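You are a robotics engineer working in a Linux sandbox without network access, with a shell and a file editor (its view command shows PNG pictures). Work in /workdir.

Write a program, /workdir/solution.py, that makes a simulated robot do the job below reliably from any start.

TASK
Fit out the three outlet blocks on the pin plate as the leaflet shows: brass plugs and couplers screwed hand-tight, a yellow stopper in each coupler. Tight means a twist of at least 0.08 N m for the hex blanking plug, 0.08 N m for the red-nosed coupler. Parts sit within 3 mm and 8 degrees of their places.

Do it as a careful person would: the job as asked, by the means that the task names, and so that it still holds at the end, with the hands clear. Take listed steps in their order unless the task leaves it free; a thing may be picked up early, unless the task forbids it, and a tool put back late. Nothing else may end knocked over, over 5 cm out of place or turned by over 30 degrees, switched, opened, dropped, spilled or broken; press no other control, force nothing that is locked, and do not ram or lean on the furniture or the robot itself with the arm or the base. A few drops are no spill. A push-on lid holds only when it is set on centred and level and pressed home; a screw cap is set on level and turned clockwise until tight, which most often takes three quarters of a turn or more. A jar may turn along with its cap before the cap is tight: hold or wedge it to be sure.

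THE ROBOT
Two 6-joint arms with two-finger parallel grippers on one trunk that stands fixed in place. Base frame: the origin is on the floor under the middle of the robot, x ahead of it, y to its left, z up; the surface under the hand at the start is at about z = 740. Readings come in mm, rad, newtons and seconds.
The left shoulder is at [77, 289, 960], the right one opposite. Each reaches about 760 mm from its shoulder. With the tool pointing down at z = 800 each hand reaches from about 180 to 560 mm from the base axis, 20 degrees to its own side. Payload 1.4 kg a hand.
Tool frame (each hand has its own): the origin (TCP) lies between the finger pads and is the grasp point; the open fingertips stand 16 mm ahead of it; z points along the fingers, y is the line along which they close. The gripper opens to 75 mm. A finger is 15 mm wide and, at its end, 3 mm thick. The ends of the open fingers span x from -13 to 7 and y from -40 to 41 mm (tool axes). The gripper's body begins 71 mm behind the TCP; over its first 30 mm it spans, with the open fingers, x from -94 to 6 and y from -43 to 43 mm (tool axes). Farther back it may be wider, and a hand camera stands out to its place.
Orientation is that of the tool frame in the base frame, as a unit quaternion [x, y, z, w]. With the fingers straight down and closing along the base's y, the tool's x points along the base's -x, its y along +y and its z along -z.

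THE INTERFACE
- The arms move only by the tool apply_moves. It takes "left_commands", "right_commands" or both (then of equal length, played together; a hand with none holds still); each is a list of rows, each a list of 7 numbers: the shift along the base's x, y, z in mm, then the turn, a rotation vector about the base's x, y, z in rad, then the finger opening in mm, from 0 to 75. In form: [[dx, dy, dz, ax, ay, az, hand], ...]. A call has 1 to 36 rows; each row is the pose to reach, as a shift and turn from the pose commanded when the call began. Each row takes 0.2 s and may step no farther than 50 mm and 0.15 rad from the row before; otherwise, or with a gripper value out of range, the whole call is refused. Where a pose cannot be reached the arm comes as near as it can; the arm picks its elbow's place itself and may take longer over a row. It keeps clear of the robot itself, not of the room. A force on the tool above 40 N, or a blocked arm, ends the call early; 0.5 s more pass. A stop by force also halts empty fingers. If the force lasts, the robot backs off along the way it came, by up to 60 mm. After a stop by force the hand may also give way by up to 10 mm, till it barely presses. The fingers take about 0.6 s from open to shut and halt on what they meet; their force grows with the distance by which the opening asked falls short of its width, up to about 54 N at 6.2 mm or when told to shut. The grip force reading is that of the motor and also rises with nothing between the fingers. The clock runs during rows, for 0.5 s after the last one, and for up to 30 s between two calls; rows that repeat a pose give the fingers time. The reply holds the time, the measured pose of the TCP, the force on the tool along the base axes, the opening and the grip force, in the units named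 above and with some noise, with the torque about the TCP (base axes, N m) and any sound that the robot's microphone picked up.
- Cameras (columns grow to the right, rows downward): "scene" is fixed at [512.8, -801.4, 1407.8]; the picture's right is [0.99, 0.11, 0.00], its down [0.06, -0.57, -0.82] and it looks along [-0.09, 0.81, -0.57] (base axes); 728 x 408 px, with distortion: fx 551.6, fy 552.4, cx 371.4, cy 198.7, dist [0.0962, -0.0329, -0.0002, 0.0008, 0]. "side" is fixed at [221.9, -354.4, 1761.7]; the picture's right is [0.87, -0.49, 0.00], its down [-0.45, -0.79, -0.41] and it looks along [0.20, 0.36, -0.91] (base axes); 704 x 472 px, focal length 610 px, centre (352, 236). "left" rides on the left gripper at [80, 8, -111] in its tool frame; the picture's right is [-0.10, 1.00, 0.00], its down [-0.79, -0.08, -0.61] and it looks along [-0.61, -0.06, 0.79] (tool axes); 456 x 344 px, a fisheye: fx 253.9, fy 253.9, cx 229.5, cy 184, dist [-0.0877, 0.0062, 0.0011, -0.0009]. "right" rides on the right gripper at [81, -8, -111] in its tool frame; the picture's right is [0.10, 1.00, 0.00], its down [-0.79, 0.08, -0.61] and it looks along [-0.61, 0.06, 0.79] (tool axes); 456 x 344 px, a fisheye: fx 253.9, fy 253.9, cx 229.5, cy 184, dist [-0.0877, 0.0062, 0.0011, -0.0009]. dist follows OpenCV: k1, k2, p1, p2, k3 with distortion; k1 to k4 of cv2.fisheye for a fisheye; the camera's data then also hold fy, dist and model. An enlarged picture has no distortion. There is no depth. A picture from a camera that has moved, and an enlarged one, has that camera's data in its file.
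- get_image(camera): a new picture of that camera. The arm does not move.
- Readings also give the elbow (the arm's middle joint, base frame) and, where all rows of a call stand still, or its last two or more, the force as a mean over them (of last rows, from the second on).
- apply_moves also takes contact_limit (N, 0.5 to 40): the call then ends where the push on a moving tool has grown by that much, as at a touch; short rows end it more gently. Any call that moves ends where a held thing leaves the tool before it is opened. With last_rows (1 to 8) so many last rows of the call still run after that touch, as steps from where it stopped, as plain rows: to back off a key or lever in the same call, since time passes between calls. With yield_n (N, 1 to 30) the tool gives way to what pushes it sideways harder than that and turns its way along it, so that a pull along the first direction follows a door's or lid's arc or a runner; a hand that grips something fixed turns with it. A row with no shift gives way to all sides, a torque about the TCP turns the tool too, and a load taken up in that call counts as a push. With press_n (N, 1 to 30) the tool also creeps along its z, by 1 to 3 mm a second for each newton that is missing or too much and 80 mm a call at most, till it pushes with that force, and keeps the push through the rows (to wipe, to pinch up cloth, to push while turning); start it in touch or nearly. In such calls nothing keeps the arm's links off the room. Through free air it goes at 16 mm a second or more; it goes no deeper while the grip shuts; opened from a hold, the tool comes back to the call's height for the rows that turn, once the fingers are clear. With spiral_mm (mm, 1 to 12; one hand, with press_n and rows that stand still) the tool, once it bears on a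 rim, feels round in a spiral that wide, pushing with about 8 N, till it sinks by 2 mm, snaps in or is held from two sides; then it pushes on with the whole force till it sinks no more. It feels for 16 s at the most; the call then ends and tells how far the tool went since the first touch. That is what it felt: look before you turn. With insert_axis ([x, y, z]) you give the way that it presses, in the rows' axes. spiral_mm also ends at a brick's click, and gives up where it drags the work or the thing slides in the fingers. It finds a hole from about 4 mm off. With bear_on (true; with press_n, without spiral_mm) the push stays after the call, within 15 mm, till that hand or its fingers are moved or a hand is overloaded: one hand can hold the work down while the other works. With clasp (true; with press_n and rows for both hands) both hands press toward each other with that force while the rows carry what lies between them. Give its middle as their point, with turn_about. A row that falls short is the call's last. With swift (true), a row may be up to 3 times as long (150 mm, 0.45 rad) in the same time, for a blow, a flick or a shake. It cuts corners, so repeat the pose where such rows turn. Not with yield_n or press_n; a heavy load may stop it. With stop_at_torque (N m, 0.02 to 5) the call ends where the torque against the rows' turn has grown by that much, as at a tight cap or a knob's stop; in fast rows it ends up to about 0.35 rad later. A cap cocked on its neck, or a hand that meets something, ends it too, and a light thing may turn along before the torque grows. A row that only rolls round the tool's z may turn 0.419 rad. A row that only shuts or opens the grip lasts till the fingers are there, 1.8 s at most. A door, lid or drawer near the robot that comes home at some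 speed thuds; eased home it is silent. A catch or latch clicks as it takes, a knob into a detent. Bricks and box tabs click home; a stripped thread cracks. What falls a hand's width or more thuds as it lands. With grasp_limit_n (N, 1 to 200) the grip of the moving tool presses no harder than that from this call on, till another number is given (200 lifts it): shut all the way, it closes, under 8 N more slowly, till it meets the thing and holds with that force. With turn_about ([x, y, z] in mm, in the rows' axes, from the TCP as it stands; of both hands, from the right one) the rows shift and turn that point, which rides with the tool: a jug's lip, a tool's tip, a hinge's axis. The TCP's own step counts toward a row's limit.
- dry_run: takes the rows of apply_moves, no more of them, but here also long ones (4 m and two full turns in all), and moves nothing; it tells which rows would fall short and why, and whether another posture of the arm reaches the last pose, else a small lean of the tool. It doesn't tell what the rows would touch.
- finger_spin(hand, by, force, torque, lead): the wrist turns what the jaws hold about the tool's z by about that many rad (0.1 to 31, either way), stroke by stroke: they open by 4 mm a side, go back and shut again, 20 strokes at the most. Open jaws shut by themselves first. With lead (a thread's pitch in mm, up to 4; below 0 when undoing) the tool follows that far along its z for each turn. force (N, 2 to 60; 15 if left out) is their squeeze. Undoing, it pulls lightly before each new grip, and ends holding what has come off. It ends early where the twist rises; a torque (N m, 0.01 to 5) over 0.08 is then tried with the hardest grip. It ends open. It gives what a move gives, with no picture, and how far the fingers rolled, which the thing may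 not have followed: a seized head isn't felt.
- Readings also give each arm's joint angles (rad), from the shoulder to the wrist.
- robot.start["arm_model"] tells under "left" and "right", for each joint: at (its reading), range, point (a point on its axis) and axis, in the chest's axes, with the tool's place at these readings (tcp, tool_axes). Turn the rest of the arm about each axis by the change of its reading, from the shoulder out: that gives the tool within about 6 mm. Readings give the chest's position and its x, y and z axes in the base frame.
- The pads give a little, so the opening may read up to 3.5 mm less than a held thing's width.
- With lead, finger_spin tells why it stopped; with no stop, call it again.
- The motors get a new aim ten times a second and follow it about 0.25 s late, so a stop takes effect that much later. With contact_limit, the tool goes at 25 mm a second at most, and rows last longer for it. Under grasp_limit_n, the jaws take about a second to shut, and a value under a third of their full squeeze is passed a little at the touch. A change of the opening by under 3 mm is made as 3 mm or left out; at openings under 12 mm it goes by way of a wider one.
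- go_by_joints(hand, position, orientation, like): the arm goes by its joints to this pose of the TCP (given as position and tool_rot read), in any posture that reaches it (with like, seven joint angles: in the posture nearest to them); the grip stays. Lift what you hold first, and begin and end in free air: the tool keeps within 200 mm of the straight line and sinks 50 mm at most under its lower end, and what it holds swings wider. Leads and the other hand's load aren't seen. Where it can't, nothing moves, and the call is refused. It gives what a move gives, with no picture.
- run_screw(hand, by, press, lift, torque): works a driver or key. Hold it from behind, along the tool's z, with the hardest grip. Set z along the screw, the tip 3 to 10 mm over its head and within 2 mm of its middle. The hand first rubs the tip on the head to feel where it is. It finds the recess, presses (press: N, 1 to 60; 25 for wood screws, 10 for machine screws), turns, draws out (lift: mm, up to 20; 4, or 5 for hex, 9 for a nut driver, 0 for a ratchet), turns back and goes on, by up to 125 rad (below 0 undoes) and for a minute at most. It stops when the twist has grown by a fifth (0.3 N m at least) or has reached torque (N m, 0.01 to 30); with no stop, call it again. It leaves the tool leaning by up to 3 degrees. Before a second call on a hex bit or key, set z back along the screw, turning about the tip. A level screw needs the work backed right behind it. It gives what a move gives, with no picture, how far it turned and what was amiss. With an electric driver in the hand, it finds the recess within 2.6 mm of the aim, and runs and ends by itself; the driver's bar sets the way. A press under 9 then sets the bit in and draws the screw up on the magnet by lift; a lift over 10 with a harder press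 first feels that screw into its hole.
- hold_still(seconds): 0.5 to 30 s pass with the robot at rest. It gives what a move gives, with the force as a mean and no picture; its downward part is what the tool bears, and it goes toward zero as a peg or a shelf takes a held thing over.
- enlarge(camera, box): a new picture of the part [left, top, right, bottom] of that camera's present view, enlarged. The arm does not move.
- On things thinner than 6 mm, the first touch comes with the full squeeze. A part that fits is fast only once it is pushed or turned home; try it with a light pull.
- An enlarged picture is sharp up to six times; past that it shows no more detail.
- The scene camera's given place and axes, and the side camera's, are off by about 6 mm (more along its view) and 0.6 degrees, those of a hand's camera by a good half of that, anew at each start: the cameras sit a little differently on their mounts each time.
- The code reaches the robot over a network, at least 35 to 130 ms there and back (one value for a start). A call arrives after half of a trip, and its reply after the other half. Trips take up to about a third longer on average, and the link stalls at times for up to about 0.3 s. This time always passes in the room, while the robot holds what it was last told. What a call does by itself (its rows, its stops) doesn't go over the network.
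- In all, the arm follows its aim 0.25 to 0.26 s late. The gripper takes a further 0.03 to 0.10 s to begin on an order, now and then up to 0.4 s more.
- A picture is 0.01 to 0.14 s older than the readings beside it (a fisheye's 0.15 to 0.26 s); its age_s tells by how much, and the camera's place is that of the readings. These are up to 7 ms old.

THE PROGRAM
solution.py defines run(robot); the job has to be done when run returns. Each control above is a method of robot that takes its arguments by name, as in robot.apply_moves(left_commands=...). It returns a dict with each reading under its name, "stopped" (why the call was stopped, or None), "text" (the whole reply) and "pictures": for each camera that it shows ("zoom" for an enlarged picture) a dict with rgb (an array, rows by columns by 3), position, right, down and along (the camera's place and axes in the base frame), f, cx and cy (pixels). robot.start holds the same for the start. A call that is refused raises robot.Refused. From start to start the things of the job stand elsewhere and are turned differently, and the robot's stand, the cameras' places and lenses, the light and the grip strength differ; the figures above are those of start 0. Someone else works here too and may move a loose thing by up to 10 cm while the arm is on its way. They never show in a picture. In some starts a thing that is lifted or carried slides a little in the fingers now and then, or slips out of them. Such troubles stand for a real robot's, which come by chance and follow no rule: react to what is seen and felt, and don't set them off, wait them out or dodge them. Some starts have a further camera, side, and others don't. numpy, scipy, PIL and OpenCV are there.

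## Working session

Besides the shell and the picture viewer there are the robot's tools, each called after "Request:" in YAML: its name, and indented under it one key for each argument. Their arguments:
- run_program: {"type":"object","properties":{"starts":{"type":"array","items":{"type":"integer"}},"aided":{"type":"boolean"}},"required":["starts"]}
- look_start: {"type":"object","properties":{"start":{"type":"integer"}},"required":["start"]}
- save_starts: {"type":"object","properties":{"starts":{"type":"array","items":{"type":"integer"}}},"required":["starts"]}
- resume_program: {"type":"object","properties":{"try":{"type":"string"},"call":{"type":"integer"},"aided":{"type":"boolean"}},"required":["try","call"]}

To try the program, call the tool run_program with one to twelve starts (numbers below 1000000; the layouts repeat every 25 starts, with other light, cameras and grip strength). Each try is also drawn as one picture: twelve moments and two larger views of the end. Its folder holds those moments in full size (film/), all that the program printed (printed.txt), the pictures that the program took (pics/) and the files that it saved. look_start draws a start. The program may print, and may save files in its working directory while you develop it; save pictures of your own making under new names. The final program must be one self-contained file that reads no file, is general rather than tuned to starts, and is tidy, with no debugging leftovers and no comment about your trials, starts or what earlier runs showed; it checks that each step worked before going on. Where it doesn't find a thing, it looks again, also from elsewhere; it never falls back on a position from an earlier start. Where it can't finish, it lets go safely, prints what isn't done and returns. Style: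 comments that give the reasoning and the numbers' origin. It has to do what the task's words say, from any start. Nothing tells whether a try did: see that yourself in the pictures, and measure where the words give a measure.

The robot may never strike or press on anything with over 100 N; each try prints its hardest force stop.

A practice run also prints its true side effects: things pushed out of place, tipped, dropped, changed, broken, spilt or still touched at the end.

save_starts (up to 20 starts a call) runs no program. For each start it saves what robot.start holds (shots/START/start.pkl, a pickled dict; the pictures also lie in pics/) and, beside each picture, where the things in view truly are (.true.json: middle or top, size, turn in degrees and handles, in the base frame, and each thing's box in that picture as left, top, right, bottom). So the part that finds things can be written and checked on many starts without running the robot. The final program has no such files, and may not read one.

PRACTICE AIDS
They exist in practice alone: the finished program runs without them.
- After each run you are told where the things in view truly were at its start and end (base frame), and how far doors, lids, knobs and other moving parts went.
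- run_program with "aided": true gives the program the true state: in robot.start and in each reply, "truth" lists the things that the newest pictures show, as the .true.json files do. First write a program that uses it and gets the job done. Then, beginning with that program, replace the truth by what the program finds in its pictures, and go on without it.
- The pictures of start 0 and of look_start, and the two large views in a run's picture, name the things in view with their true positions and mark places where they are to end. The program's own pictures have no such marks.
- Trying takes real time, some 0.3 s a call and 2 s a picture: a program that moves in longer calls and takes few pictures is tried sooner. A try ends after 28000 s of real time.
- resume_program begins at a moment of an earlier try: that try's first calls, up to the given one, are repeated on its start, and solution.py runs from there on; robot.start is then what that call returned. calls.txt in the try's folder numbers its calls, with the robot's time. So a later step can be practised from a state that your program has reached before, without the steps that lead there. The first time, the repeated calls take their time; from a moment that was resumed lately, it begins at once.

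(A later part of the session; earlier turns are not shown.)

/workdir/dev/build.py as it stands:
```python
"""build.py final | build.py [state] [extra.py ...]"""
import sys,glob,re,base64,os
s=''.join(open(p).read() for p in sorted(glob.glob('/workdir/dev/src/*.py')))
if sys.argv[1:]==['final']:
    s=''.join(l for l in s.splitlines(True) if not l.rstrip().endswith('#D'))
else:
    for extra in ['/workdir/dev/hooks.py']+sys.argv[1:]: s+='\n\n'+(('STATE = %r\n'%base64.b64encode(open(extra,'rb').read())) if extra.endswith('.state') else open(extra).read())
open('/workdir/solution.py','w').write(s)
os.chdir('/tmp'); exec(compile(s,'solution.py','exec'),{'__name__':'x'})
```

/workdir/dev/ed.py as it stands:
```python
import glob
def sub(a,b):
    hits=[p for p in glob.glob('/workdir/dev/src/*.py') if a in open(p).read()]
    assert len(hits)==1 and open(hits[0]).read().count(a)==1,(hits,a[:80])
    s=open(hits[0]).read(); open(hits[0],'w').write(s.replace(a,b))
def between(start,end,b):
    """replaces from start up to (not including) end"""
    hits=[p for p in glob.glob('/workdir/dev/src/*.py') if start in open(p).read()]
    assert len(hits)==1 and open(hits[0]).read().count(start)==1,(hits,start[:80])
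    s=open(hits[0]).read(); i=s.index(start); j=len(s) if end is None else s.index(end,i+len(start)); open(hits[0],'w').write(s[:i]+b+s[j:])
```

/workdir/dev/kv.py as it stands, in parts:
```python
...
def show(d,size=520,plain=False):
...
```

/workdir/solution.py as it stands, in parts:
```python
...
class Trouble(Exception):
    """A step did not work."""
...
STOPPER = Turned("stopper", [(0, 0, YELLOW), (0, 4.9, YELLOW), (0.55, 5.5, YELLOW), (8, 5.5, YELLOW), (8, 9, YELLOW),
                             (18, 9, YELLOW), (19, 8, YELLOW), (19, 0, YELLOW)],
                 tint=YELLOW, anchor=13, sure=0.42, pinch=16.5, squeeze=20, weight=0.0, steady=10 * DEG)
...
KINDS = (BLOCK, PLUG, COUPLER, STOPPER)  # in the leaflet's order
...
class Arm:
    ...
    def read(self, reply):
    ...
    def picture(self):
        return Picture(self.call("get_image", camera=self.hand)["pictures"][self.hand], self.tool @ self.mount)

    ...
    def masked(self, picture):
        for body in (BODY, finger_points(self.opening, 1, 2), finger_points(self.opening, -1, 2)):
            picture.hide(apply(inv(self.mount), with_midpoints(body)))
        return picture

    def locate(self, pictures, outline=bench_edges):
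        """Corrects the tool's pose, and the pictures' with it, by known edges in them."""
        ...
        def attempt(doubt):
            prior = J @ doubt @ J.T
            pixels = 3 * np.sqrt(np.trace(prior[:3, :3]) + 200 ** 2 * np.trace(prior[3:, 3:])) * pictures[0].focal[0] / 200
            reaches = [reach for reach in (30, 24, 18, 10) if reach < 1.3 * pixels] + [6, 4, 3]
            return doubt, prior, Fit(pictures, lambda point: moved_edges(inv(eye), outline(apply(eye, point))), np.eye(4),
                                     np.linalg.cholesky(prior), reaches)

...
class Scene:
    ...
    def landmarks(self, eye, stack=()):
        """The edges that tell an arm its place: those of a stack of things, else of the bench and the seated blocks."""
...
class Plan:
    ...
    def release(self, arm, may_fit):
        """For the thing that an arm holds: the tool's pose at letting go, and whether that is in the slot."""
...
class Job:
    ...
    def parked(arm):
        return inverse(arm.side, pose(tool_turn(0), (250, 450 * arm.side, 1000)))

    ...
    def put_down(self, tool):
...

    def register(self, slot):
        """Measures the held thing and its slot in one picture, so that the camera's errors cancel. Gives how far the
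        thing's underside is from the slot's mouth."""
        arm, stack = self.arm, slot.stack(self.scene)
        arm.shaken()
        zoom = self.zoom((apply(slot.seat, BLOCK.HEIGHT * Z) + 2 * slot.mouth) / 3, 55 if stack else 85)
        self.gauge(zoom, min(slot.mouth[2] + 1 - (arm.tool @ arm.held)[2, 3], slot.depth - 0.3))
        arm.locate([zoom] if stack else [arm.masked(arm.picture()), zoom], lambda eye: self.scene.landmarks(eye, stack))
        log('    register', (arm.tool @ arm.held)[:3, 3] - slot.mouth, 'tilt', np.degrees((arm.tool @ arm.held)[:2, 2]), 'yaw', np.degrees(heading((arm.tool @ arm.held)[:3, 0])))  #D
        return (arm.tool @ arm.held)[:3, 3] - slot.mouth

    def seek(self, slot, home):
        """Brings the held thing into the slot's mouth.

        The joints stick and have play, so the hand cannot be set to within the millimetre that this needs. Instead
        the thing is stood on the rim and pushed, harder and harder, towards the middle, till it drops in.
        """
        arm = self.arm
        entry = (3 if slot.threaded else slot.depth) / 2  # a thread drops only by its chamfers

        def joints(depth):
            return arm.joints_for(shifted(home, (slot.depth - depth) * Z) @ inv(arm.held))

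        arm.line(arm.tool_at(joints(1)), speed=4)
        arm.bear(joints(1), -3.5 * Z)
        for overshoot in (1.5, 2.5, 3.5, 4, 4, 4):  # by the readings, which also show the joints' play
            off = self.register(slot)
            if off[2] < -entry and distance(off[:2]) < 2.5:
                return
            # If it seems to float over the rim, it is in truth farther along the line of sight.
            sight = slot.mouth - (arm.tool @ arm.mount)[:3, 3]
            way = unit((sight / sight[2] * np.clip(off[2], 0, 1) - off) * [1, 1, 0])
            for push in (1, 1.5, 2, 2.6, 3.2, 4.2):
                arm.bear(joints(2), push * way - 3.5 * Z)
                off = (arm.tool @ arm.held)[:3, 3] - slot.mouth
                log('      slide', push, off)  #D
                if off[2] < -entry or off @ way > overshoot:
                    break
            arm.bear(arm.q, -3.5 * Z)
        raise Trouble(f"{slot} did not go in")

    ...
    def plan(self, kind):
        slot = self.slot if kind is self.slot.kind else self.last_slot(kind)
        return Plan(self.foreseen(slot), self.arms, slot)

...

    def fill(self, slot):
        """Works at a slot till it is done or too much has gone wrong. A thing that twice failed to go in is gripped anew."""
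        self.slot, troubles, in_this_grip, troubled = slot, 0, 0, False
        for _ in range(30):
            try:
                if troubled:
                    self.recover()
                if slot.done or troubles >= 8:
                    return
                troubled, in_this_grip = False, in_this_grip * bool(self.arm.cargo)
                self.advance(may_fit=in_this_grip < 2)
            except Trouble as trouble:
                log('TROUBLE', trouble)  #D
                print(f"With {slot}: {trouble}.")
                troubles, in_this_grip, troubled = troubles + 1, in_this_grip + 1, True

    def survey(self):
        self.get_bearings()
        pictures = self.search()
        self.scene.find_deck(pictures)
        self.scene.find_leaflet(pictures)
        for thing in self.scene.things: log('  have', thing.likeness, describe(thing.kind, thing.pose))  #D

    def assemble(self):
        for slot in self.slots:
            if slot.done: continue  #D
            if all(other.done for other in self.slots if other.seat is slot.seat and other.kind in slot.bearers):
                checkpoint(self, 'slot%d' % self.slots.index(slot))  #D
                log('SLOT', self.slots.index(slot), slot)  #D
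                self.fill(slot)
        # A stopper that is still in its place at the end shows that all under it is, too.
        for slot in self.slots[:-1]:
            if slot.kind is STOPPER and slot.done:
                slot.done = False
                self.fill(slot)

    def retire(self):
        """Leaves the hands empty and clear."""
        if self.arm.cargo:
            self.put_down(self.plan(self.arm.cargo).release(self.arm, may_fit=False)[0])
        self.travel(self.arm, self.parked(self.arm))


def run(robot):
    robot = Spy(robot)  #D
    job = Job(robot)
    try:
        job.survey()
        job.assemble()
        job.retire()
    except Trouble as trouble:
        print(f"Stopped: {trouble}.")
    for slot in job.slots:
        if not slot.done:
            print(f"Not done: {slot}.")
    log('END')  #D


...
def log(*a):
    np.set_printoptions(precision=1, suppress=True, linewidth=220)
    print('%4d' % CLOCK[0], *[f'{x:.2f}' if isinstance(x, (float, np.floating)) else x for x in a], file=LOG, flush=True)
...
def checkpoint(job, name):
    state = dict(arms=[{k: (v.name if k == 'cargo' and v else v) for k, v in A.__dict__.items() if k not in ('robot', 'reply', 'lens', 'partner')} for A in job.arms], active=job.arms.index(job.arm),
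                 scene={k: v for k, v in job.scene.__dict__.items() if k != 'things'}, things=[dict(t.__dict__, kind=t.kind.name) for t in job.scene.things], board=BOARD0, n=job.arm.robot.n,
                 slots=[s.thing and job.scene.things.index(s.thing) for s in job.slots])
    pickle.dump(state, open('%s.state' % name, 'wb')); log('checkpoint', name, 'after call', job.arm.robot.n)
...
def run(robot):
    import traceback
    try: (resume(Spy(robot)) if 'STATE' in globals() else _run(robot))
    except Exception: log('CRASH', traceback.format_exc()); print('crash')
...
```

```bash
cd /workdir && cp -r dev/src dev/src_033 && cat > /tmp/e.py <<'EOF'
exec(open('/workdir/dev/ed.py').read())
between('''    def fill(self, slot):''','''    def survey(self):''','''    def attempt(self, action, *arguments):
        """Gives whether a step worked. If it did not, the hand is got clear, which may itself take a few tries."""
        for task in (lambda: action(*arguments), self.recover, self.recover, self.recover):
            try:
                task()
                return task != self.recover
            except Trouble as trouble:
                log('TROUBLE', trouble)  #D
                print(f"With {self.slot}: {trouble}.")
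        return False

    def fill(self, slot):
        """Works at a slot till it is done or too much has gone wrong. A thing that twice failed to go in is gripped anew."""
        self.slot, troubles, in_this_grip = slot, 0, 0
        if not all(other.done for other in self.slots if other.seat is slot.seat and other.kind in slot.bearers):
            return
        if not slot.done: checkpoint(self, 'slot%d' % self.slots.index(slot)); log('SLOT', self.slots.index(slot), slot)  #D
        for _ in range(20):
            if slot.done or troubles >= 6:
                return
            in_this_grip *= bool(self.arm.cargo)
            if not self.attempt(self.advance, in_this_grip < 2):
                troubles, in_this_grip = troubles + 1, in_this_grip + 1

''')
between('''    def assemble(self):''','''def run(robot):''','''    def assemble(self):
        for kind in KINDS:
            # A slot that was given up gets another turn before the next step of the leaflet.
            for slot in [slot for slot in self.slots if slot.kind is kind] * 2:
                self.fill(slot)
        # A stopper that is still in its place at the end shows that all under it is, too.
        for slot in self.slots[:-1]:
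            if slot.kind is STOPPER and slot.done:
                slot.done = False
                self.fill(slot)

    def retire(self):
        """Leaves the hands empty and clear."""
        for _ in range(4):
            if self.arm.cargo:
                self.attempt(lambda: self.put_down(self.plan(self.arm.cargo).release(self.arm, may_fit=False)[0]))
            elif self.attempt(self.travel, self.arm, self.parked(self.arm)):
                return


''')
sub('''    def register(self, slot):
        """Measures the held thing and its slot in one picture, so that the camera's errors cancel. Gives how far the
        thing's underside is from the slot's mouth."""''','''    def register(self, slot, strict=False):
        """Measures the held thing and its slot in one picture, so that the camera's errors cancel. Gives how far the
        thing's underside is from the slot's mouth. If `strict`, it is trouble that the slot does not show."""''')
sub('''        arm.locate([zoom] if stack else [arm.masked(arm.picture()), zoom], lambda eye: self.scene.landmarks(eye, stack))
''','''        pictures = [zoom] if stack else [arm.masked(arm.picture()), zoom]
        if not arm.locate(pictures, lambda eye: self.scene.landmarks(eye, stack)) and strict:
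            raise Trouble("its place is not to be seen")
''')
sub('''        self.register(slot)
        self.seek(slot, home)''','''        self.register(slot, strict=True)
        self.seek(slot, home)''')
EOF
python3 /tmp/e.py && python3 dev/build.py && ls -la solution.py && df -h /workdir | tail -1 && du -sh runs
```

```text
-rw-r--r-- 1 agent agent 116472 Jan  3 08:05 solution.py
/dev/vda        252G  4.4G   77G   6% /
2.5G	runs
```

Request:
run_program:
  starts: [75,76,77,78,79,82,83,84,86,87,88,89]
  aided: true

```text
start 75: the program ran to its end; ended at 1847 s after 928 calls; force stops 0; side effects: none; picture: runs/034_start75/film.png
truly, at the start (base frame, mm): twin-port outlet block middle [468.0, 235.0, 765.0], turned 0.0 degrees; yellow dust stopper middle [225.0, -190.0, 749.0], turned -95.0 degrees; twin-port outlet block middle [468.0, 322.0, 765.0], turned 0.0 degrees; yellow dust stopper middle [310.0, -195.0, 761.0], turned -90.0 degrees; twin-port outlet block middle [267.0, 216.0, 765.0], turned 33.0 degrees; yellow dust stopper middle [310.0, -250.0, 761.0], turned -90.0 degrees; hex blanking plug middle [544.0, -7.0, 763.0], turned 80.0 degrees; red-nosed coupler middle [551.0, -169.0, 760.0], turned 86.0 degrees; hex blanking plug middle [532.0, -111.0, 763.0], turned 153.0 degrees; red-nosed coupler middle [480.0, -195.0, 777.0], turned -90.0 degrees; hex blanking plug middle [395.0, -250.0, 763.0], turned -90.0 degrees; red-nosed coupler middle [527.0, -251.0, 762.0], turned -11.0 degrees; outlet parts board middle [395.0, 35.0, 749.0], turned -90.0 degrees; pin plate middle [437.0, 35.0, 762.0], turned -90.0 degrees; outlet block leaflet middle [730.0, 12.0, 873.0], turned -83.0 degrees
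truly, at the end (base frame, mm): twin-port outlet block middle [433.0, -50.0, 776.0], turned -1.0 degrees; yellow dust stopper middle [465.0, -51.0, 833.0], turned -180.0 degrees; twin-port outlet block middle [434.0, 35.0, 776.0], turned 0.0 degrees; yellow dust stopper middle [467.0, 120.0, 833.0], turned -55.0 degrees; twin-port outlet block middle [435.0, 120.0, 776.0], turned 0.0 degrees; yellow dust stopper middle [465.0, 35.0, 833.0], turned 128.0 degrees; hex blanking plug middle [427.0, 120.0, 792.0], turned 104.0 degrees; red-nosed coupler middle [465.0, 35.0, 807.0], turned 54.0 degrees; hex blanking plug middle [425.0, -50.0, 792.0], turned -121.0 degrees; red-nosed coupler middle [467.0, 120.0, 807.0], turned 72.0 degrees; hex blanking plug middle [425.0, 35.0, 792.0], turned 15.0 degrees; red-nosed coupler middle [465.0, -51.0, 807.0], turned -118.0 degrees

start 76: the program ran to its end; ended at 1823 s after 1015 calls; force stops 0; side effects: none; picture: runs/034_start76/film.png
truly, at the start (base frame, mm): twin-port outlet block middle [468.0, 335.0, 765.0], turned 0.0 degrees; yellow dust stopper middle [291.0, 54.0, 761.0], turned 41.0 degrees; twin-port outlet block middle [468.0, 422.0, 765.0], turned 0.0 degrees; yellow dust stopper middle [310.0, -95.0, 761.0], turned -90.0 degrees; twin-port outlet block middle [276.0, 186.0, 765.0], turned 60.0 degrees; yellow dust stopper middle [310.0, -150.0, 761.0], turned -90.0 degrees; hex blanking plug middle [578.0, -32.0, 751.0], turned 86.0 degrees; red-nosed coupler middle [543.0, 25.0, 762.0], turned 35.0 degrees; hex blanking plug middle [395.0, -95.0, 763.0], turned -90.0 degrees; red-nosed coupler middle [530.0, -142.0, 761.0], turned 157.0 degrees; hex blanking plug middle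 [270.0, -133.0, 763.0], turned -83.0 degrees; red-nosed coupler middle [481.0, -211.0, 756.0], turned 166.0 degrees; outlet parts board middle [395.0, 135.0, 749.0], turned -90.0 degrees; pin plate middle [437.0, 135.0, 762.0], turned -90.0 degrees
truly, at the end (base frame, mm): twin-port outlet block middle [434.0, 220.0, 776.0], turned 1.0 degrees; yellow dust stopper middle [466.0, 221.0, 833.0], turned 151.0 degrees; twin-port outlet block middle [434.0, 50.0, 776.0], turned 1.0 degrees; yellow dust stopper middle [465.0, 135.0, 833.0], turned -55.0 degrees; twin-port outlet block middle [433.0, 135.0, 776.0], turned 1.0 degrees; yellow dust stopper middle [466.0, 51.0, 833.0], turned -62.0 degrees; hex blanking plug middle [426.0, 50.0, 792.0], turned 135.0 degrees; red-nosed coupler middle [466.0, 51.0, 807.0], turned -92.0 degrees; hex blanking plug middle [425.0, 135.0, 792.0], turned -14.0 degrees; red-nosed coupler middle [465.0, 135.0, 807.0], turned -135.0 degrees; hex blanking plug middle [425.0, 220.0, 792.0], turned -74.0 degrees; red-nosed coupler middle [465.0, 221.0, 807.0], turned 96.0 degrees; pin plate middle [438.0, 135.0, 762.0], turned -90.0 degrees; outlet parts board middle [395.0, 135.0, 749.0], turned -90.0 degrees

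start 77: the program ran to its end; ended at 1711 s after 889 calls; force stops 0; side effects: none; picture: runs/034_start77/film.png
truly, at the start (base frame, mm): twin-port outlet block middle [468.0, 285.0, 765.0], turned 0.0 degrees; yellow dust stopper middle [320.0, 20.0, 761.0], turned 159.0 degrees; twin-port outlet block middle [468.0, 372.0, 765.0], turned 0.0 degrees; yellow dust stopper middle [300.0, -58.0, 761.0], turned -165.0 degrees; twin-port outlet block middle [261.0, 141.0, 765.0], turned -166.0 degrees; yellow dust stopper middle [310.0, -200.0, 761.0], turned -90.0 degrees; hex blanking plug middle [565.0, -2.0, 749.0], turned -172.0 degrees; red-nosed coupler middle [480.0, -146.0, 777.0], turned 73.0 degrees; hex blanking plug middle [525.0, -58.0, 763.0], turned 106.0 degrees; red-nosed coupler middle [578.0, 79.0, 750.0], turned 79.0 degrees; hex blanking plug middle [274.0, 51.0, 763.0], turned -149.0 degrees; red-nosed coupler middle [514.0, -237.0, 761.0], turned -80.0 degrees; pin plate middle [437.0, 85.0, 762.0], turned -90.0 degrees; outlet parts board middle [395.0, 85.0, 749.0], turned -90.0 degrees
truly, at the end (base frame, mm): twin-port outlet block middle [433.0, 85.0, 776.0], turned 1.0 degrees; yellow dust stopper middle [465.0, 171.0, 833.0], turned -145.0 degrees; twin-port outlet block middle [433.0, 170.0, 776.0], turned 1.0 degrees; yellow dust stopper middle [465.0, 86.0, 833.0], turned -104.0 degrees; twin-port outlet block middle [432.0, 0.0, 776.0], turned 0.0 degrees; yellow dust stopper middle [464.0, 0.0, 833.0], turned -143.0 degrees; hex blanking plug middle [424.0, 0.0, 792.0], turned -105.0 degrees; red-nosed coupler middle [465.0, 171.0, 807.0], turned 170.0 degrees; hex blanking plug middle [425.0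, 85.0, 792.0], turned 134.0 degrees; red-nosed coupler middle [465.0, 86.0, 807.0], turned 47.0 degrees; hex blanking plug middle [425.0, 170.0, 792.0], turned -59.0 degrees; red-nosed coupler middle [464.0, 0.0, 807.0], turned -99.0 degrees

start 78: the program ran to its end; ended at 1980 s after 1079 calls; force stops 0; side effects: none; picture: runs/034_start78/film.png
truly, at the start (base frame, mm): twin-port outlet block middle [468.0, 135.0, 765.0], turned 0.0 degrees; yellow dust stopper middle [228.0, -297.0, 749.0], turned 27.0 degrees; twin-port outlet block middle [468.0, 222.0, 765.0], turned 0.0 degrees; yellow dust stopper middle [255.0, -239.0, 761.0], turned -118.0 degrees; twin-port outlet block middle [289.0, 244.0, 765.0], turned -146.0 degrees; yellow dust stopper middle [310.0, -350.0, 761.0], turned -90.0 degrees; hex blanking plug middle [543.0, -127.0, 763.0], turned -178.0 degrees; red-nosed coupler middle [531.0, -197.0, 762.0], turned -28.0 degrees; hex blanking plug middle [396.0, -239.0, 763.0], turned 113.0 degrees; red-nosed coupler middle [573.0, -268.0, 749.0], turned -128.0 degrees; hex blanking plug middle [395.0, -350.0, 763.0], turned -90.0 degrees; red-nosed coupler middle [233.0, -351.0, 757.0], turned -131.0 degrees; outlet parts board middle [395.0, -65.0, 749.0], turned -90.0 degrees; pin plate middle [437.0, -65.0, 762.0], turned -90.0 degrees
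truly, at the end (base frame, mm): twin-port outlet block middle [432.0, 19.0, 776.0], turned 0.0 degrees; yellow dust stopper middle [465.0, -151.0, 833.0], turned -27.0 degrees; twin-port outlet block middle [433.0, -66.0, 776.0], turned 0.0 degrees; yellow dust stopper middle [465.0, -66.0, 833.0], turned -105.0 degrees; twin-port outlet block middle [434.0, -151.0, 776.0], turned 0.0 degrees; yellow dust stopper middle [464.0, 19.0, 833.0], turned -129.0 degrees; hex blanking plug middle [426.0, -151.0, 792.0], turned -59.0 degrees; red-nosed coupler middle [464.0, 19.0, 807.0], turned 155.0 degrees; hex blanking plug middle [425.0, -66.0, 792.0], turned 136.0 degrees; red-nosed coupler middle [465.0, -66.0, 807.0], turned -123.0 degrees; hex blanking plug middle [424.0, 19.0, 792.0], turned 15.0 degrees; red-nosed coupler middle [466.0, -150.0, 807.0], turned 112.0 degrees
With the plug of the right outlet: a plug is no longer where it was.
With the coupler of the middle outlet: the coupler of the middle outlet did not go in.
With the coupler of the middle outlet: the coupler of the middle outlet did not go in.
With the coupler of the middle outlet: the coupler of the middle outlet did not go in.
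With the coupler of the right outlet: the coupler of the right outlet did not go in.

start 79: the program ran to its end; ended at 1989 s after 1102 calls; force stops 0; side effects: none; picture: runs/034_start79/film.png
truly, at the start (base frame, mm): twin-port outlet block middle [518.0, 135.0, 765.0], turned 0.0 degrees; yellow dust stopper middle [285.0, -249.0, 749.0], turned -79.0 degrees; twin-port outlet block middle [518.0, 222.0, 765.0], turned 0.0 degrees; yellow dust stopper middle [348.0, -165.0, 761.0], turned 139.0 degrees; twin-port outlet block middle [353.0, 126.0, 765.0], turned -94.0 degrees; yellow dust stopper middle [360.0, -350.0, 761.0], turned -90.0 degrees; hex blanking plug middle [570.0, -104.0, 763.0], turned 28.0 degrees; red-nosed coupler middle [583.0, -325.0, 762.0], turned 162.0 degrees; hex blanking plug middle [445.0, -295.0, 763.0], turned -90.0 degrees; red-nosed coupler middle [608.0, -192.0, 757.0], turned 107.0 degrees; hex blanking plug middle [518.0, -386.0, 763.0], turned 27.0 degrees; red-nosed coupler middle [607.0, -388.0, 758.0], turned 110.0 degrees; outlet parts board middle [445.0, -65.0, 749.0], turned -90.0 degrees; pin plate middle [487.0, -65.0, 762.0], turned -90.0 degrees; outlet block leaflet middle [764.0, -103.0, 873.0], turned -84.0 degrees
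truly, at the end (base frame, mm): twin-port outlet block middle [483.0, -151.0, 776.0], turned 0.0 degrees; yellow dust stopper middle [514.0, -151.0, 833.0], turned 60.0 degrees; twin-port outlet block middle [483.0, -66.0, 776.0], turned 0.0 degrees; yellow dust stopper middle [515.0, 21.0, 833.0], turned 169.0 degrees; twin-port outlet block middle [483.0, 21.0, 776.0], turned 0.0 degrees; yellow dust stopper middle [514.0, -65.0, 833.0], turned 14.0 degrees; hex blanking plug middle [474.0, -151.0, 792.0], turned 120.0 degrees; red-nosed coupler middle [515.0, -66.0, 807.0], turned 91.0 degrees; hex blanking plug middle [475.0, -66.0, 792.0], turned 1.0 degrees; red-nosed coupler middle [514.0, 20.0, 807.0], turned 88.0 degrees; hex blanking plug middle [474.0, 21.0, 792.0], turned -164.0 degrees; red-nosed coupler middle [514.0, -151.0, 807.0], turned -78.0 degrees
With the block of the middle outlet: the block of the middle outlet did not go in.
With the block of the middle outlet: the block of the middle outlet did not go in.
With the block of the right outlet: a block is no longer where it was.

start 82: the program ran to its end; ended at 1971 s after 1050 calls; force stops 0; side effects: none; picture: runs/034_start82/film.png
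truly, at the start (base frame, mm): twin-port outlet block middle [468.0, 185.0, 765.0], turned 0.0 degrees; yellow dust stopper middle [264.0, -204.0, 761.0], turned 162.0 degrees; twin-port outlet block middle [468.0, 272.0, 765.0], turned 0.0 degrees; yellow dust stopper middle [265.0, -135.0, 761.0], turned -1.0 degrees; twin-port outlet block middle [303.0, 281.0, 765.0], turned 86.0 degrees; yellow dust stopper middle [310.0, -300.0, 761.0], turned -90.0 degrees; hex blanking plug middle [587.0, -196.0, 751.0], turned 108.0 degrees; red-nosed coupler middle [575.0, -26.0, 750.0], turned 114.0 degrees; hex blanking plug middle [539.0, -240.0, 763.0], turned -138.0 degrees; red-nosed coupler middle [551.0, -138.0, 760.0], turned 94.0 degrees; hex blanking plug middle [543.0, -311.0, 763.0], turned -150.0 degrees; red-nosed coupler middle [480.0, -300.0, 777.0], turned -90.0 degrees; outlet parts board middle [395.0, -15.0, 749.0], turned -90.0 degrees; pin plate middle [437.0, -15.0, 762.0], turned -90.0 degrees
truly, at the end (base frame, mm): twin-port outlet block middle [433.0, 70.0, 776.0], turned 1.0 degrees; yellow dust stopper middle [464.0, -101.0, 833.0], turned -164.0 degrees; twin-port outlet block middle [432.0, -16.0, 776.0], turned 0.0 degrees; yellow dust stopper middle [464.0, 71.0, 833.0], turned 31.0 degrees; twin-port outlet block middle [433.0, -101.0, 776.0], turned 0.0 degrees; yellow dust stopper middle [464.0, -16.0, 833.0], turned 56.0 degrees; hex blanking plug middle [424.0, -101.0, 792.0], turned -45.0 degrees; red-nosed coupler middle [464.0, -101.0, 807.0], turned -172.0 degrees; hex blanking plug middle [424.0, 70.0, 792.0], turned 16.0 degrees; red-nosed coupler middle [464.0, -16.0, 807.0], turned 124.0 degrees; hex blanking plug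 middle [424.0, -16.0, 792.0], turned -45.0 degrees; red-nosed coupler middle [464.0, 71.0, 807.0], turned -7.0 degrees
With the block of the middle outlet: a block is no longer where it was.
With the stopper of the middle outlet: the stopper of the middle outlet did not go in.
With the stopper of the middle outlet: the stopper of the middle outlet did not go in.

start 83: the program ran to its end; ended at 1834 s after 945 calls; force stops 0; side effects: none; picture: runs/034_start83/film.png
truly, at the start (base frame, mm): twin-port outlet block middle [418.0, 285.0, 765.0], turned 0.0 degrees; yellow dust stopper middle [215.0, 9.0, 761.0], turned 163.0 degrees; twin-port outlet block middle [418.0, 372.0, 765.0], turned 0.0 degrees; yellow dust stopper middle [216.0, -40.0, 761.0], turned -75.0 degrees; twin-port outlet block middle [205.0, 289.0, 765.0], turned 171.0 degrees; yellow dust stopper middle [260.0, -200.0, 761.0], turned -90.0 degrees; hex blanking plug middle [345.0, -90.0, 763.0], turned -90.0 degrees; red-nosed coupler middle [482.0, 73.0, 762.0], turned -167.0 degrees; hex blanking plug middle [489.0, -121.0, 763.0], turned 37.0 degrees; red-nosed coupler middle [523.0, 91.0, 750.0], turned 31.0 degrees; hex blanking plug middle [345.0, -200.0, 763.0], turned -90.0 degrees; red-nosed coupler middle [446.0, -281.0, 749.0], turned 94.0 degrees; outlet parts board middle [345.0, 85.0, 749.0], turned -90.0 degrees; pin plate middle [387.0, 85.0, 762.0], turned -90.0 degrees; outlet block leaflet middle [682.0, 49.0, 873.0], turned -96.0 degrees
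truly, at the end (base frame, mm): twin-port outlet block middle [383.0, 84.0, 776.0], turned 0.0 degrees; yellow dust stopper middle [415.0, 84.0, 833.0], turned 30.0 degrees; twin-port outlet block middle [384.0, 171.0, 776.0], turned 0.0 degrees; yellow dust stopper middle [417.0, 170.0, 833.0], turned -106.0 degrees; twin-port outlet block middle [384.0, 0.0, 776.0], turned 0.0 degrees; yellow dust stopper middle [417.0, 0.0, 833.0], turned 163.0 degrees; hex blanking plug middle [376.0, 171.0, 792.0], turned 45.0 degrees; red-nosed coupler middle [415.0, 84.0, 807.0], turned 56.0 degrees; hex blanking plug middle [375.0, 84.0, 792.0], turned 75.0 degrees; red-nosed coupler middle [416.0, 0.0, 807.0], turned 170.0 degrees; hex blanking plug middle [376.0, -1.0, 792.0], turned 15.0 degrees; red-nosed coupler middle [416.0, 171.0, 807.0], turned 138.0 degrees
With the coupler of the middle outlet: the arm stopped: stopped in row 9 (left hand): the held thing left the tool; the commanded pose is now the measured one.
With the coupler of the right outlet: the coupler of the right outlet did not go in.

start 84: the program ran to its end; ended at 2025 s after 1007 calls; force stops 0; side effects: none; picture: runs/034_start84/film.png
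truly, at the start (base frame, mm): twin-port outlet block middle [518.0, 235.0, 765.0], turned 0.0 degrees; yellow dust stopper middle [314.0, -186.0, 761.0], turned -81.0 degrees; twin-port outlet block middle [518.0, 322.0, 765.0], turned 0.0 degrees; yellow dust stopper middle [307.0, -130.0, 761.0], turned 141.0 degrees; twin-port outlet block middle [336.0, 48.0, 765.0], turned 99.0 degrees; yellow dust stopper middle [360.0, -250.0, 761.0], turned -90.0 degrees; hex blanking plug middle [611.0, -146.0, 751.0], turned -174.0 degrees; red-nosed coupler middle [627.0, -35.0, 750.0], turned 38.0 degrees; hex blanking plug middle [445.0, -195.0, 763.0], turned -90.0 degrees; red-nosed coupler middle [574.0, -201.0, 762.0], turned 179.0 degrees; hex blanking plug middle [529.0, -307.0, 751.0], turned -63.0 degrees; red-nosed coupler middle [609.0, -298.0, 756.0], turned -104.0 degrees; outlet parts board middle [445.0, 35.0, 749.0], turned -90.0 degrees; pin plate middle [487.0, 35.0, 762.0], turned -90.0 degrees
truly, at the end (base frame, mm): twin-port outlet block middle [483.0, 120.0, 776.0], turned 0.0 degrees; yellow dust stopper middle [514.0, 36.0, 833.0], turned -60.0 degrees; twin-port outlet block middle [483.0, 36.0, 776.0], turned 0.0 degrees; yellow dust stopper middle [515.0, 120.0, 833.0], turned -180.0 degrees; twin-port outlet block middle [482.0, -50.0, 776.0], turned 0.0 degrees; yellow dust stopper middle [513.0, -51.0, 833.0], turned -14.0 degrees; hex blanking plug middle [474.0, -50.0, 792.0], turned 179.0 degrees; red-nosed coupler middle [514.0, -50.0, 807.0], turned -141.0 degrees; hex blanking plug middle [474.0, 120.0, 792.0], turned 0.0 degrees; red-nosed coupler middle [514.0, 36.0, 807.0], turned 170.0 degrees; hex blanking plug middle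 [474.0, 36.0, 792.0], turned 135.0 degrees; red-nosed coupler middle [514.0, 120.0, 807.0], turned 116.0 degrees
With the plug of the right outlet: the plug of the right outlet did not go in.
With the plug of the right outlet: the plug of the right outlet did not go in.

start 86: the program ran to its end; ended at 1917 s after 999 calls; force stops 0; side effects: none; picture: runs/034_start86/film.png
truly, at the start (base frame, mm): twin-port outlet block middle [518.0, 285.0, 765.0], turned 0.0 degrees; yellow dust stopper middle [276.0, -122.0, 749.0], turned -125.0 degrees; twin-port outlet block middle [518.0, 372.0, 765.0], turned 0.0 degrees; yellow dust stopper middle [354.0, -17.0, 761.0], turned 71.0 degrees; twin-port outlet block middle [324.0, 385.0, 765.0], turned 90.0 degrees; yellow dust stopper middle [360.0, -200.0, 761.0], turned -90.0 degrees; hex blanking plug middle [575.0, -22.0, 763.0], turned 166.0 degrees; red-nosed coupler middle [625.0, -75.0, 750.0], turned -66.0 degrees; hex blanking plug middle [445.0, -145.0, 763.0], turned -90.0 degrees; red-nosed coupler middle [579.0, -84.0, 762.0], turned -5.0 degrees; hex blanking plug middle [282.0, -168.0, 751.0], turned 90.0 degrees; red-nosed coupler middle [611.0, -214.0, 750.0], turned -8.0 degrees; outlet parts board middle [445.0, 85.0, 749.0], turned -90.0 degrees; pin plate middle [487.0, 85.0, 762.0], turned -90.0 degrees
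truly, at the end (base frame, mm): twin-port outlet block middle [482.0, 85.0, 776.0], turned 0.0 degrees; yellow dust stopper middle [514.0, 170.0, 833.0], turned 6.0 degrees; twin-port outlet block middle [482.0, -1.0, 776.0], turned 0.0 degrees; yellow dust stopper middle [514.0, 85.0, 833.0], turned 27.0 degrees; twin-port outlet block middle [482.0, 170.0, 776.0], turned 0.0 degrees; yellow dust stopper middle [514.0, -1.0, 833.0], turned -15.0 degrees; hex blanking plug middle [474.0, -1.0, 792.0], turned -106.0 degrees; red-nosed coupler middle [514.0, 85.0, 807.0], turned -153.0 degrees; hex blanking plug middle [474.0, 170.0, 792.0], turned 0.0 degrees; red-nosed coupler middle [514.0, -1.0, 807.0], turned 19.0 degrees; hex blanking plug middle [474.0, 85.0, 792.0], turned -180.0 degrees; red-nosed coupler middle [514.0, 170.0, 807.0], turned 5.0 degrees
With the coupler of the middle outlet: the arm stopped: stopped in row 8 (left hand): the held thing left the tool; the commanded pose is now the measured one.
With the stopper of the middle outlet: the stopper of the middle outlet did not go in.
With the stopper of the middle outlet: the stopper of the middle outlet did not go in.

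start 87: the program ran to its end; ended at 2043 s after 1102 calls; force stops 0; side effects: none; picture: runs/034_start87/film.png
truly, at the start (base frame, mm): twin-port outlet block middle [468.0, 135.0, 765.0], turned 0.0 degrees; yellow dust stopper middle [277.0, -176.0, 761.0], turned 20.0 degrees; twin-port outlet block middle [468.0, 222.0, 765.0], turned 0.0 degrees; yellow dust stopper middle [250.0, -239.0, 761.0], turned 119.0 degrees; twin-port outlet block middle [345.0, 197.0, 765.0], turned 173.0 degrees; yellow dust stopper middle [310.0, -350.0, 761.0], turned -90.0 degrees; hex blanking plug middle [555.0, -260.0, 752.0], turned -106.0 degrees; red-nosed coupler middle [572.0, -210.0, 750.0], turned 148.0 degrees; hex blanking plug middle [523.0, -204.0, 763.0], turned 102.0 degrees; red-nosed coupler middle [557.0, -307.0, 757.0], turned 49.0 degrees; hex blanking plug middle [495.0, -410.0, 751.0], turned -33.0 degrees; red-nosed coupler middle [544.0, -409.0, 756.0], turned -176.0 degrees; outlet parts board middle [395.0, -65.0, 749.0], turned -90.0 degrees; pin plate middle [437.0, -65.0, 762.0], turned -90.0 degrees
truly, at the end (base frame, mm): twin-port outlet block middle [433.0, 20.0, 776.0], turned 1.0 degrees; yellow dust stopper middle [463.0, -149.0, 833.0], turned -54.0 degrees; twin-port outlet block middle [432.0, -65.0, 776.0], turned 0.0 degrees; yellow dust stopper middle [464.0, 21.0, 833.0], turned 170.0 degrees; twin-port outlet block middle [432.0, -150.0, 776.0], turned 1.0 degrees; yellow dust stopper middle [464.0, -65.0, 833.0], turned -127.0 degrees; hex blanking plug middle [424.0, -150.0, 792.0], turned -44.0 degrees; red-nosed coupler middle [464.0, -149.0, 807.0], turned 95.0 degrees; hex blanking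 plug middle [424.0, 20.0, 792.0], turned -105.0 degrees; red-nosed coupler middle [464.0, -65.0, 807.0], turned 58.0 degrees; hex blanking plug middle [424.0, -65.0, 792.0], turned -165.0 degrees; red-nosed coupler middle [464.0, 21.0, 807.0], turned 174.0 degrees
With the plug of the right outlet: the plug of the right outlet did not go in.
With the plug of the right outlet: the plug of the right outlet did not go in.
With the coupler of the middle outlet: the arm stopped: stopped in row 6 (right hand): the held thing left the tool; the commanded pose is now the measured one.
With the coupler of the right outlet: a coupler is no longer where it was.

start 88: the program ran to its end; ended at 1794 s after 934 calls; force stops 0; side effects: none; picture: runs/034_start88/film.png
truly, at the start (base frame, mm): twin-port outlet block middle [468.0, 285.0, 765.0], turned 0.0 degrees; yellow dust stopper middle [267.0, -139.0, 761.0], turned 140.0 degrees; twin-port outlet block middle [468.0, 372.0, 765.0], turned 0.0 degrees; yellow dust stopper middle [339.0, -26.0, 761.0], turned -134.0 degrees; twin-port outlet block middle [261.0, 388.0, 765.0], turned 36.0 degrees; yellow dust stopper middle [310.0, -200.0, 761.0], turned -90.0 degrees; hex blanking plug middle [575.0, -158.0, 751.0], turned 162.0 degrees; red-nosed coupler middle [572.0, -68.0, 749.0], turned -123.0 degrees; hex blanking plug middle [541.0, 60.0, 763.0], turned 171.0 degrees; red-nosed coupler middle [533.0, -156.0, 762.0], turned 169.0 degrees; hex blanking plug middle [208.0, -232.0, 751.0], turned 122.0 degrees; red-nosed coupler middle [477.0, -278.0, 749.0], turned 88.0 degrees; outlet parts board middle [395.0, 85.0, 749.0], turned -90.0 degrees; pin plate middle [437.0, 85.0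, 762.0], turned -90.0 degrees
truly, at the end (base frame, mm): twin-port outlet block middle [433.0, 170.0, 776.0], turned 1.0 degrees; yellow dust stopper middle [464.0, 86.0, 833.0], turned -175.0 degrees; twin-port outlet block middle [433.0, 85.0, 776.0], turned 1.0 degrees; yellow dust stopper middle [464.0, 171.0, 833.0], turned -29.0 degrees; twin-port outlet block middle [432.0, -1.0, 776.0], turned 0.0 degrees; yellow dust stopper middle [464.0, 0.0, 833.0], turned -143.0 degrees; hex blanking plug middle [425.0, 85.0, 792.0], turned -107.0 degrees; red-nosed coupler middle [465.0, 170.0, 807.0], turned -26.0 degrees; hex blanking plug middle [425.0, 170.0, 792.0], turned -133.0 degrees; red-nosed coupler middle [464.0, -1.0, 807.0], turned -165.0 degrees; hex blanking plug middle [424.0, -1.0, 792.0], turned -15.0 degrees; red-nosed coupler middle [465.0, 85.0, 807.0], turned 90.0 degrees

start 89: the program ran to its end; ended at 2056 s after 1053 calls; force stops 0; side effects: none; picture: runs/034_start89/film.png
truly, at the start (base frame, mm): twin-port outlet block middle [518.0, 285.0, 765.0], turned 0.0 degrees; yellow dust stopper middle [401.0, 7.0, 761.0], turned 36.0 degrees; twin-port outlet block middle [518.0, 372.0, 765.0], turned 0.0 degrees; yellow dust stopper middle [297.0, -120.0, 761.0], turned -81.0 degrees; twin-port outlet block middle [327.0, 31.0, 765.0], turned 103.0 degrees; yellow dust stopper middle [360.0, -200.0, 761.0], turned -90.0 degrees; hex blanking plug middle [572.0, 31.0, 763.0], turned 30.0 degrees; red-nosed coupler middle [624.0, -154.0, 750.0], turned -143.0 degrees; hex blanking plug middle [607.0, -64.0, 751.0], turned -112.0 degrees; red-nosed coupler middle [580.0, -126.0, 762.0], turned -19.0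 degrees; hex blanking plug middle [283.0, -194.0, 751.0], turned -38.0 degrees; red-nosed coupler middle [444.0, -201.0, 777.0], turned -113.0 degrees; outlet parts board middle [445.0, 85.0, 749.0], turned -90.0 degrees; pin plate middle [487.0, 85.0, 762.0], turned -90.0 degrees; outlet block leaflet middle [750.0, 34.0, 873.0], turned -89.0 degrees
truly, at the end (base frame, mm): twin-port outlet block middle [483.0, 170.0, 776.0], turned 1.0 degrees; yellow dust stopper middle [514.0, 86.0, 833.0], turned 57.0 degrees; twin-port outlet block middle [483.0, 85.0, 776.0], turned 1.0 degrees; yellow dust stopper middle [514.0, 170.0, 833.0], turned -46.0 degrees; twin-port outlet block middle [483.0, 0.0, 776.0], turned 1.0 degrees; yellow dust stopper middle [514.0, 1.0, 833.0], turned 136.0 degrees; hex blanking plug middle [474.0, 170.0, 792.0], turned 60.0 degrees; red-nosed coupler middle [515.0, 1.0, 807.0], turned 79.0 degrees; hex blanking plug middle [475.0, 0.0, 792.0], turned -119.0 degrees; red-nosed coupler middle [514.0, 86.0, 807.0], turned 84.0 degrees; hex blanking plug middle [474.0, 85.0, 792.0], turned 61.0 degrees; red-nosed coupler middle [514.0, 171.0, 807.0], turned -21.0 degrees
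With the plug of the right outlet: the plug of the right outlet did not go in.
With the plug of the right outlet: the plug of the right outlet did not go in.
```

```bash
cd /workdir && cp -r dev/src dev/src_034 && python3 dev/build.py final && cp solution.py dev/final_034.py && grep -H -e TROUBLE -e 'TRUE NEW' -e CRASH runs/034_*/log.txt | sed 's/runs.034_start//; s/.log.txt//' | cut -c1-140
```

```text
76: 821 TRUE NEW PLACE coupler [  59. -396.  749.] tilt 89
78: 589 TRUE NEW PLACE plug [123. -50. 763.] tilt 0
78: 592 TROUBLE a plug is no longer where it was
78: 649 TRUE NEW PLACE coupler [-176. -300.  750.] tilt 90
78:1169 TROUBLE the coupler of the middle outlet did not go in
78:1239 TROUBLE the coupler of the middle outlet did not go in
78:1330 TROUBLE the coupler of the middle outlet did not go in
78:1669 TROUBLE the coupler of the right outlet did not go in
79: 186 TROUBLE the block of the middle outlet did not go in
79: 238 TROUBLE the block of the middle outlet did not go in
79: 320 TRUE NEW PLACE block [ 81. 278. 765.] tilt 0
79: 323 TROUBLE a block is no longer where it was
79:1113 TRUE NEW PLACE coupler [ 176. -350.  749.] tilt 89
82: 104 TRUE NEW PLACE block [ 15. 277. 765.] tilt 0
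82: 109 TROUBLE a block is no longer where it was
82:1788 TROUBLE the stopper of the middle outlet did not go in
82:1831 TROUBLE the stopper of the middle outlet did not go in
83:1073 TROUBLE the arm stopped: stopped in row 9 (left hand): the held thing left the tool; the commanded pose is now the measured one
83:1464 TROUBLE the coupler of the right outlet did not go in
84: 168 TRUE NEW PLACE block [-55.  90. 765.] tilt 0
84: 723 TROUBLE the plug of the right outlet did not go in
84: 797 TROUBLE the plug of the right outlet did not go in
86:1112 TROUBLE the arm stopped: stopped in row 8 (left hand): the held thing left the tool; the commanded pose is now the measured one
86:1737 TROUBLE the stopper of the middle outlet did not go in
86:1776 TROUBLE the stopper of the middle outlet did not go in
87: 611 TRUE NEW PLACE coupler [ 176. -229.  750.] tilt 90
87: 711 TROUBLE the plug of the right outlet did not go in
87: 783 TROUBLE the plug of the right outlet did not go in
87:1348 TROUBLE the arm stopped: stopped in row 6 (right hand): the held thing left the tool; the commanded pose is now the measured one
87:1566 TRUE NEW PLACE coupler [ 189. -172.  750.] tilt 90
87:1569 TROUBLE a coupler is no longer where it was
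89: 678 TROUBLE the plug of the right outlet did not go in
89: 724 TROUBLE the plug of the right outlet did not go in
```

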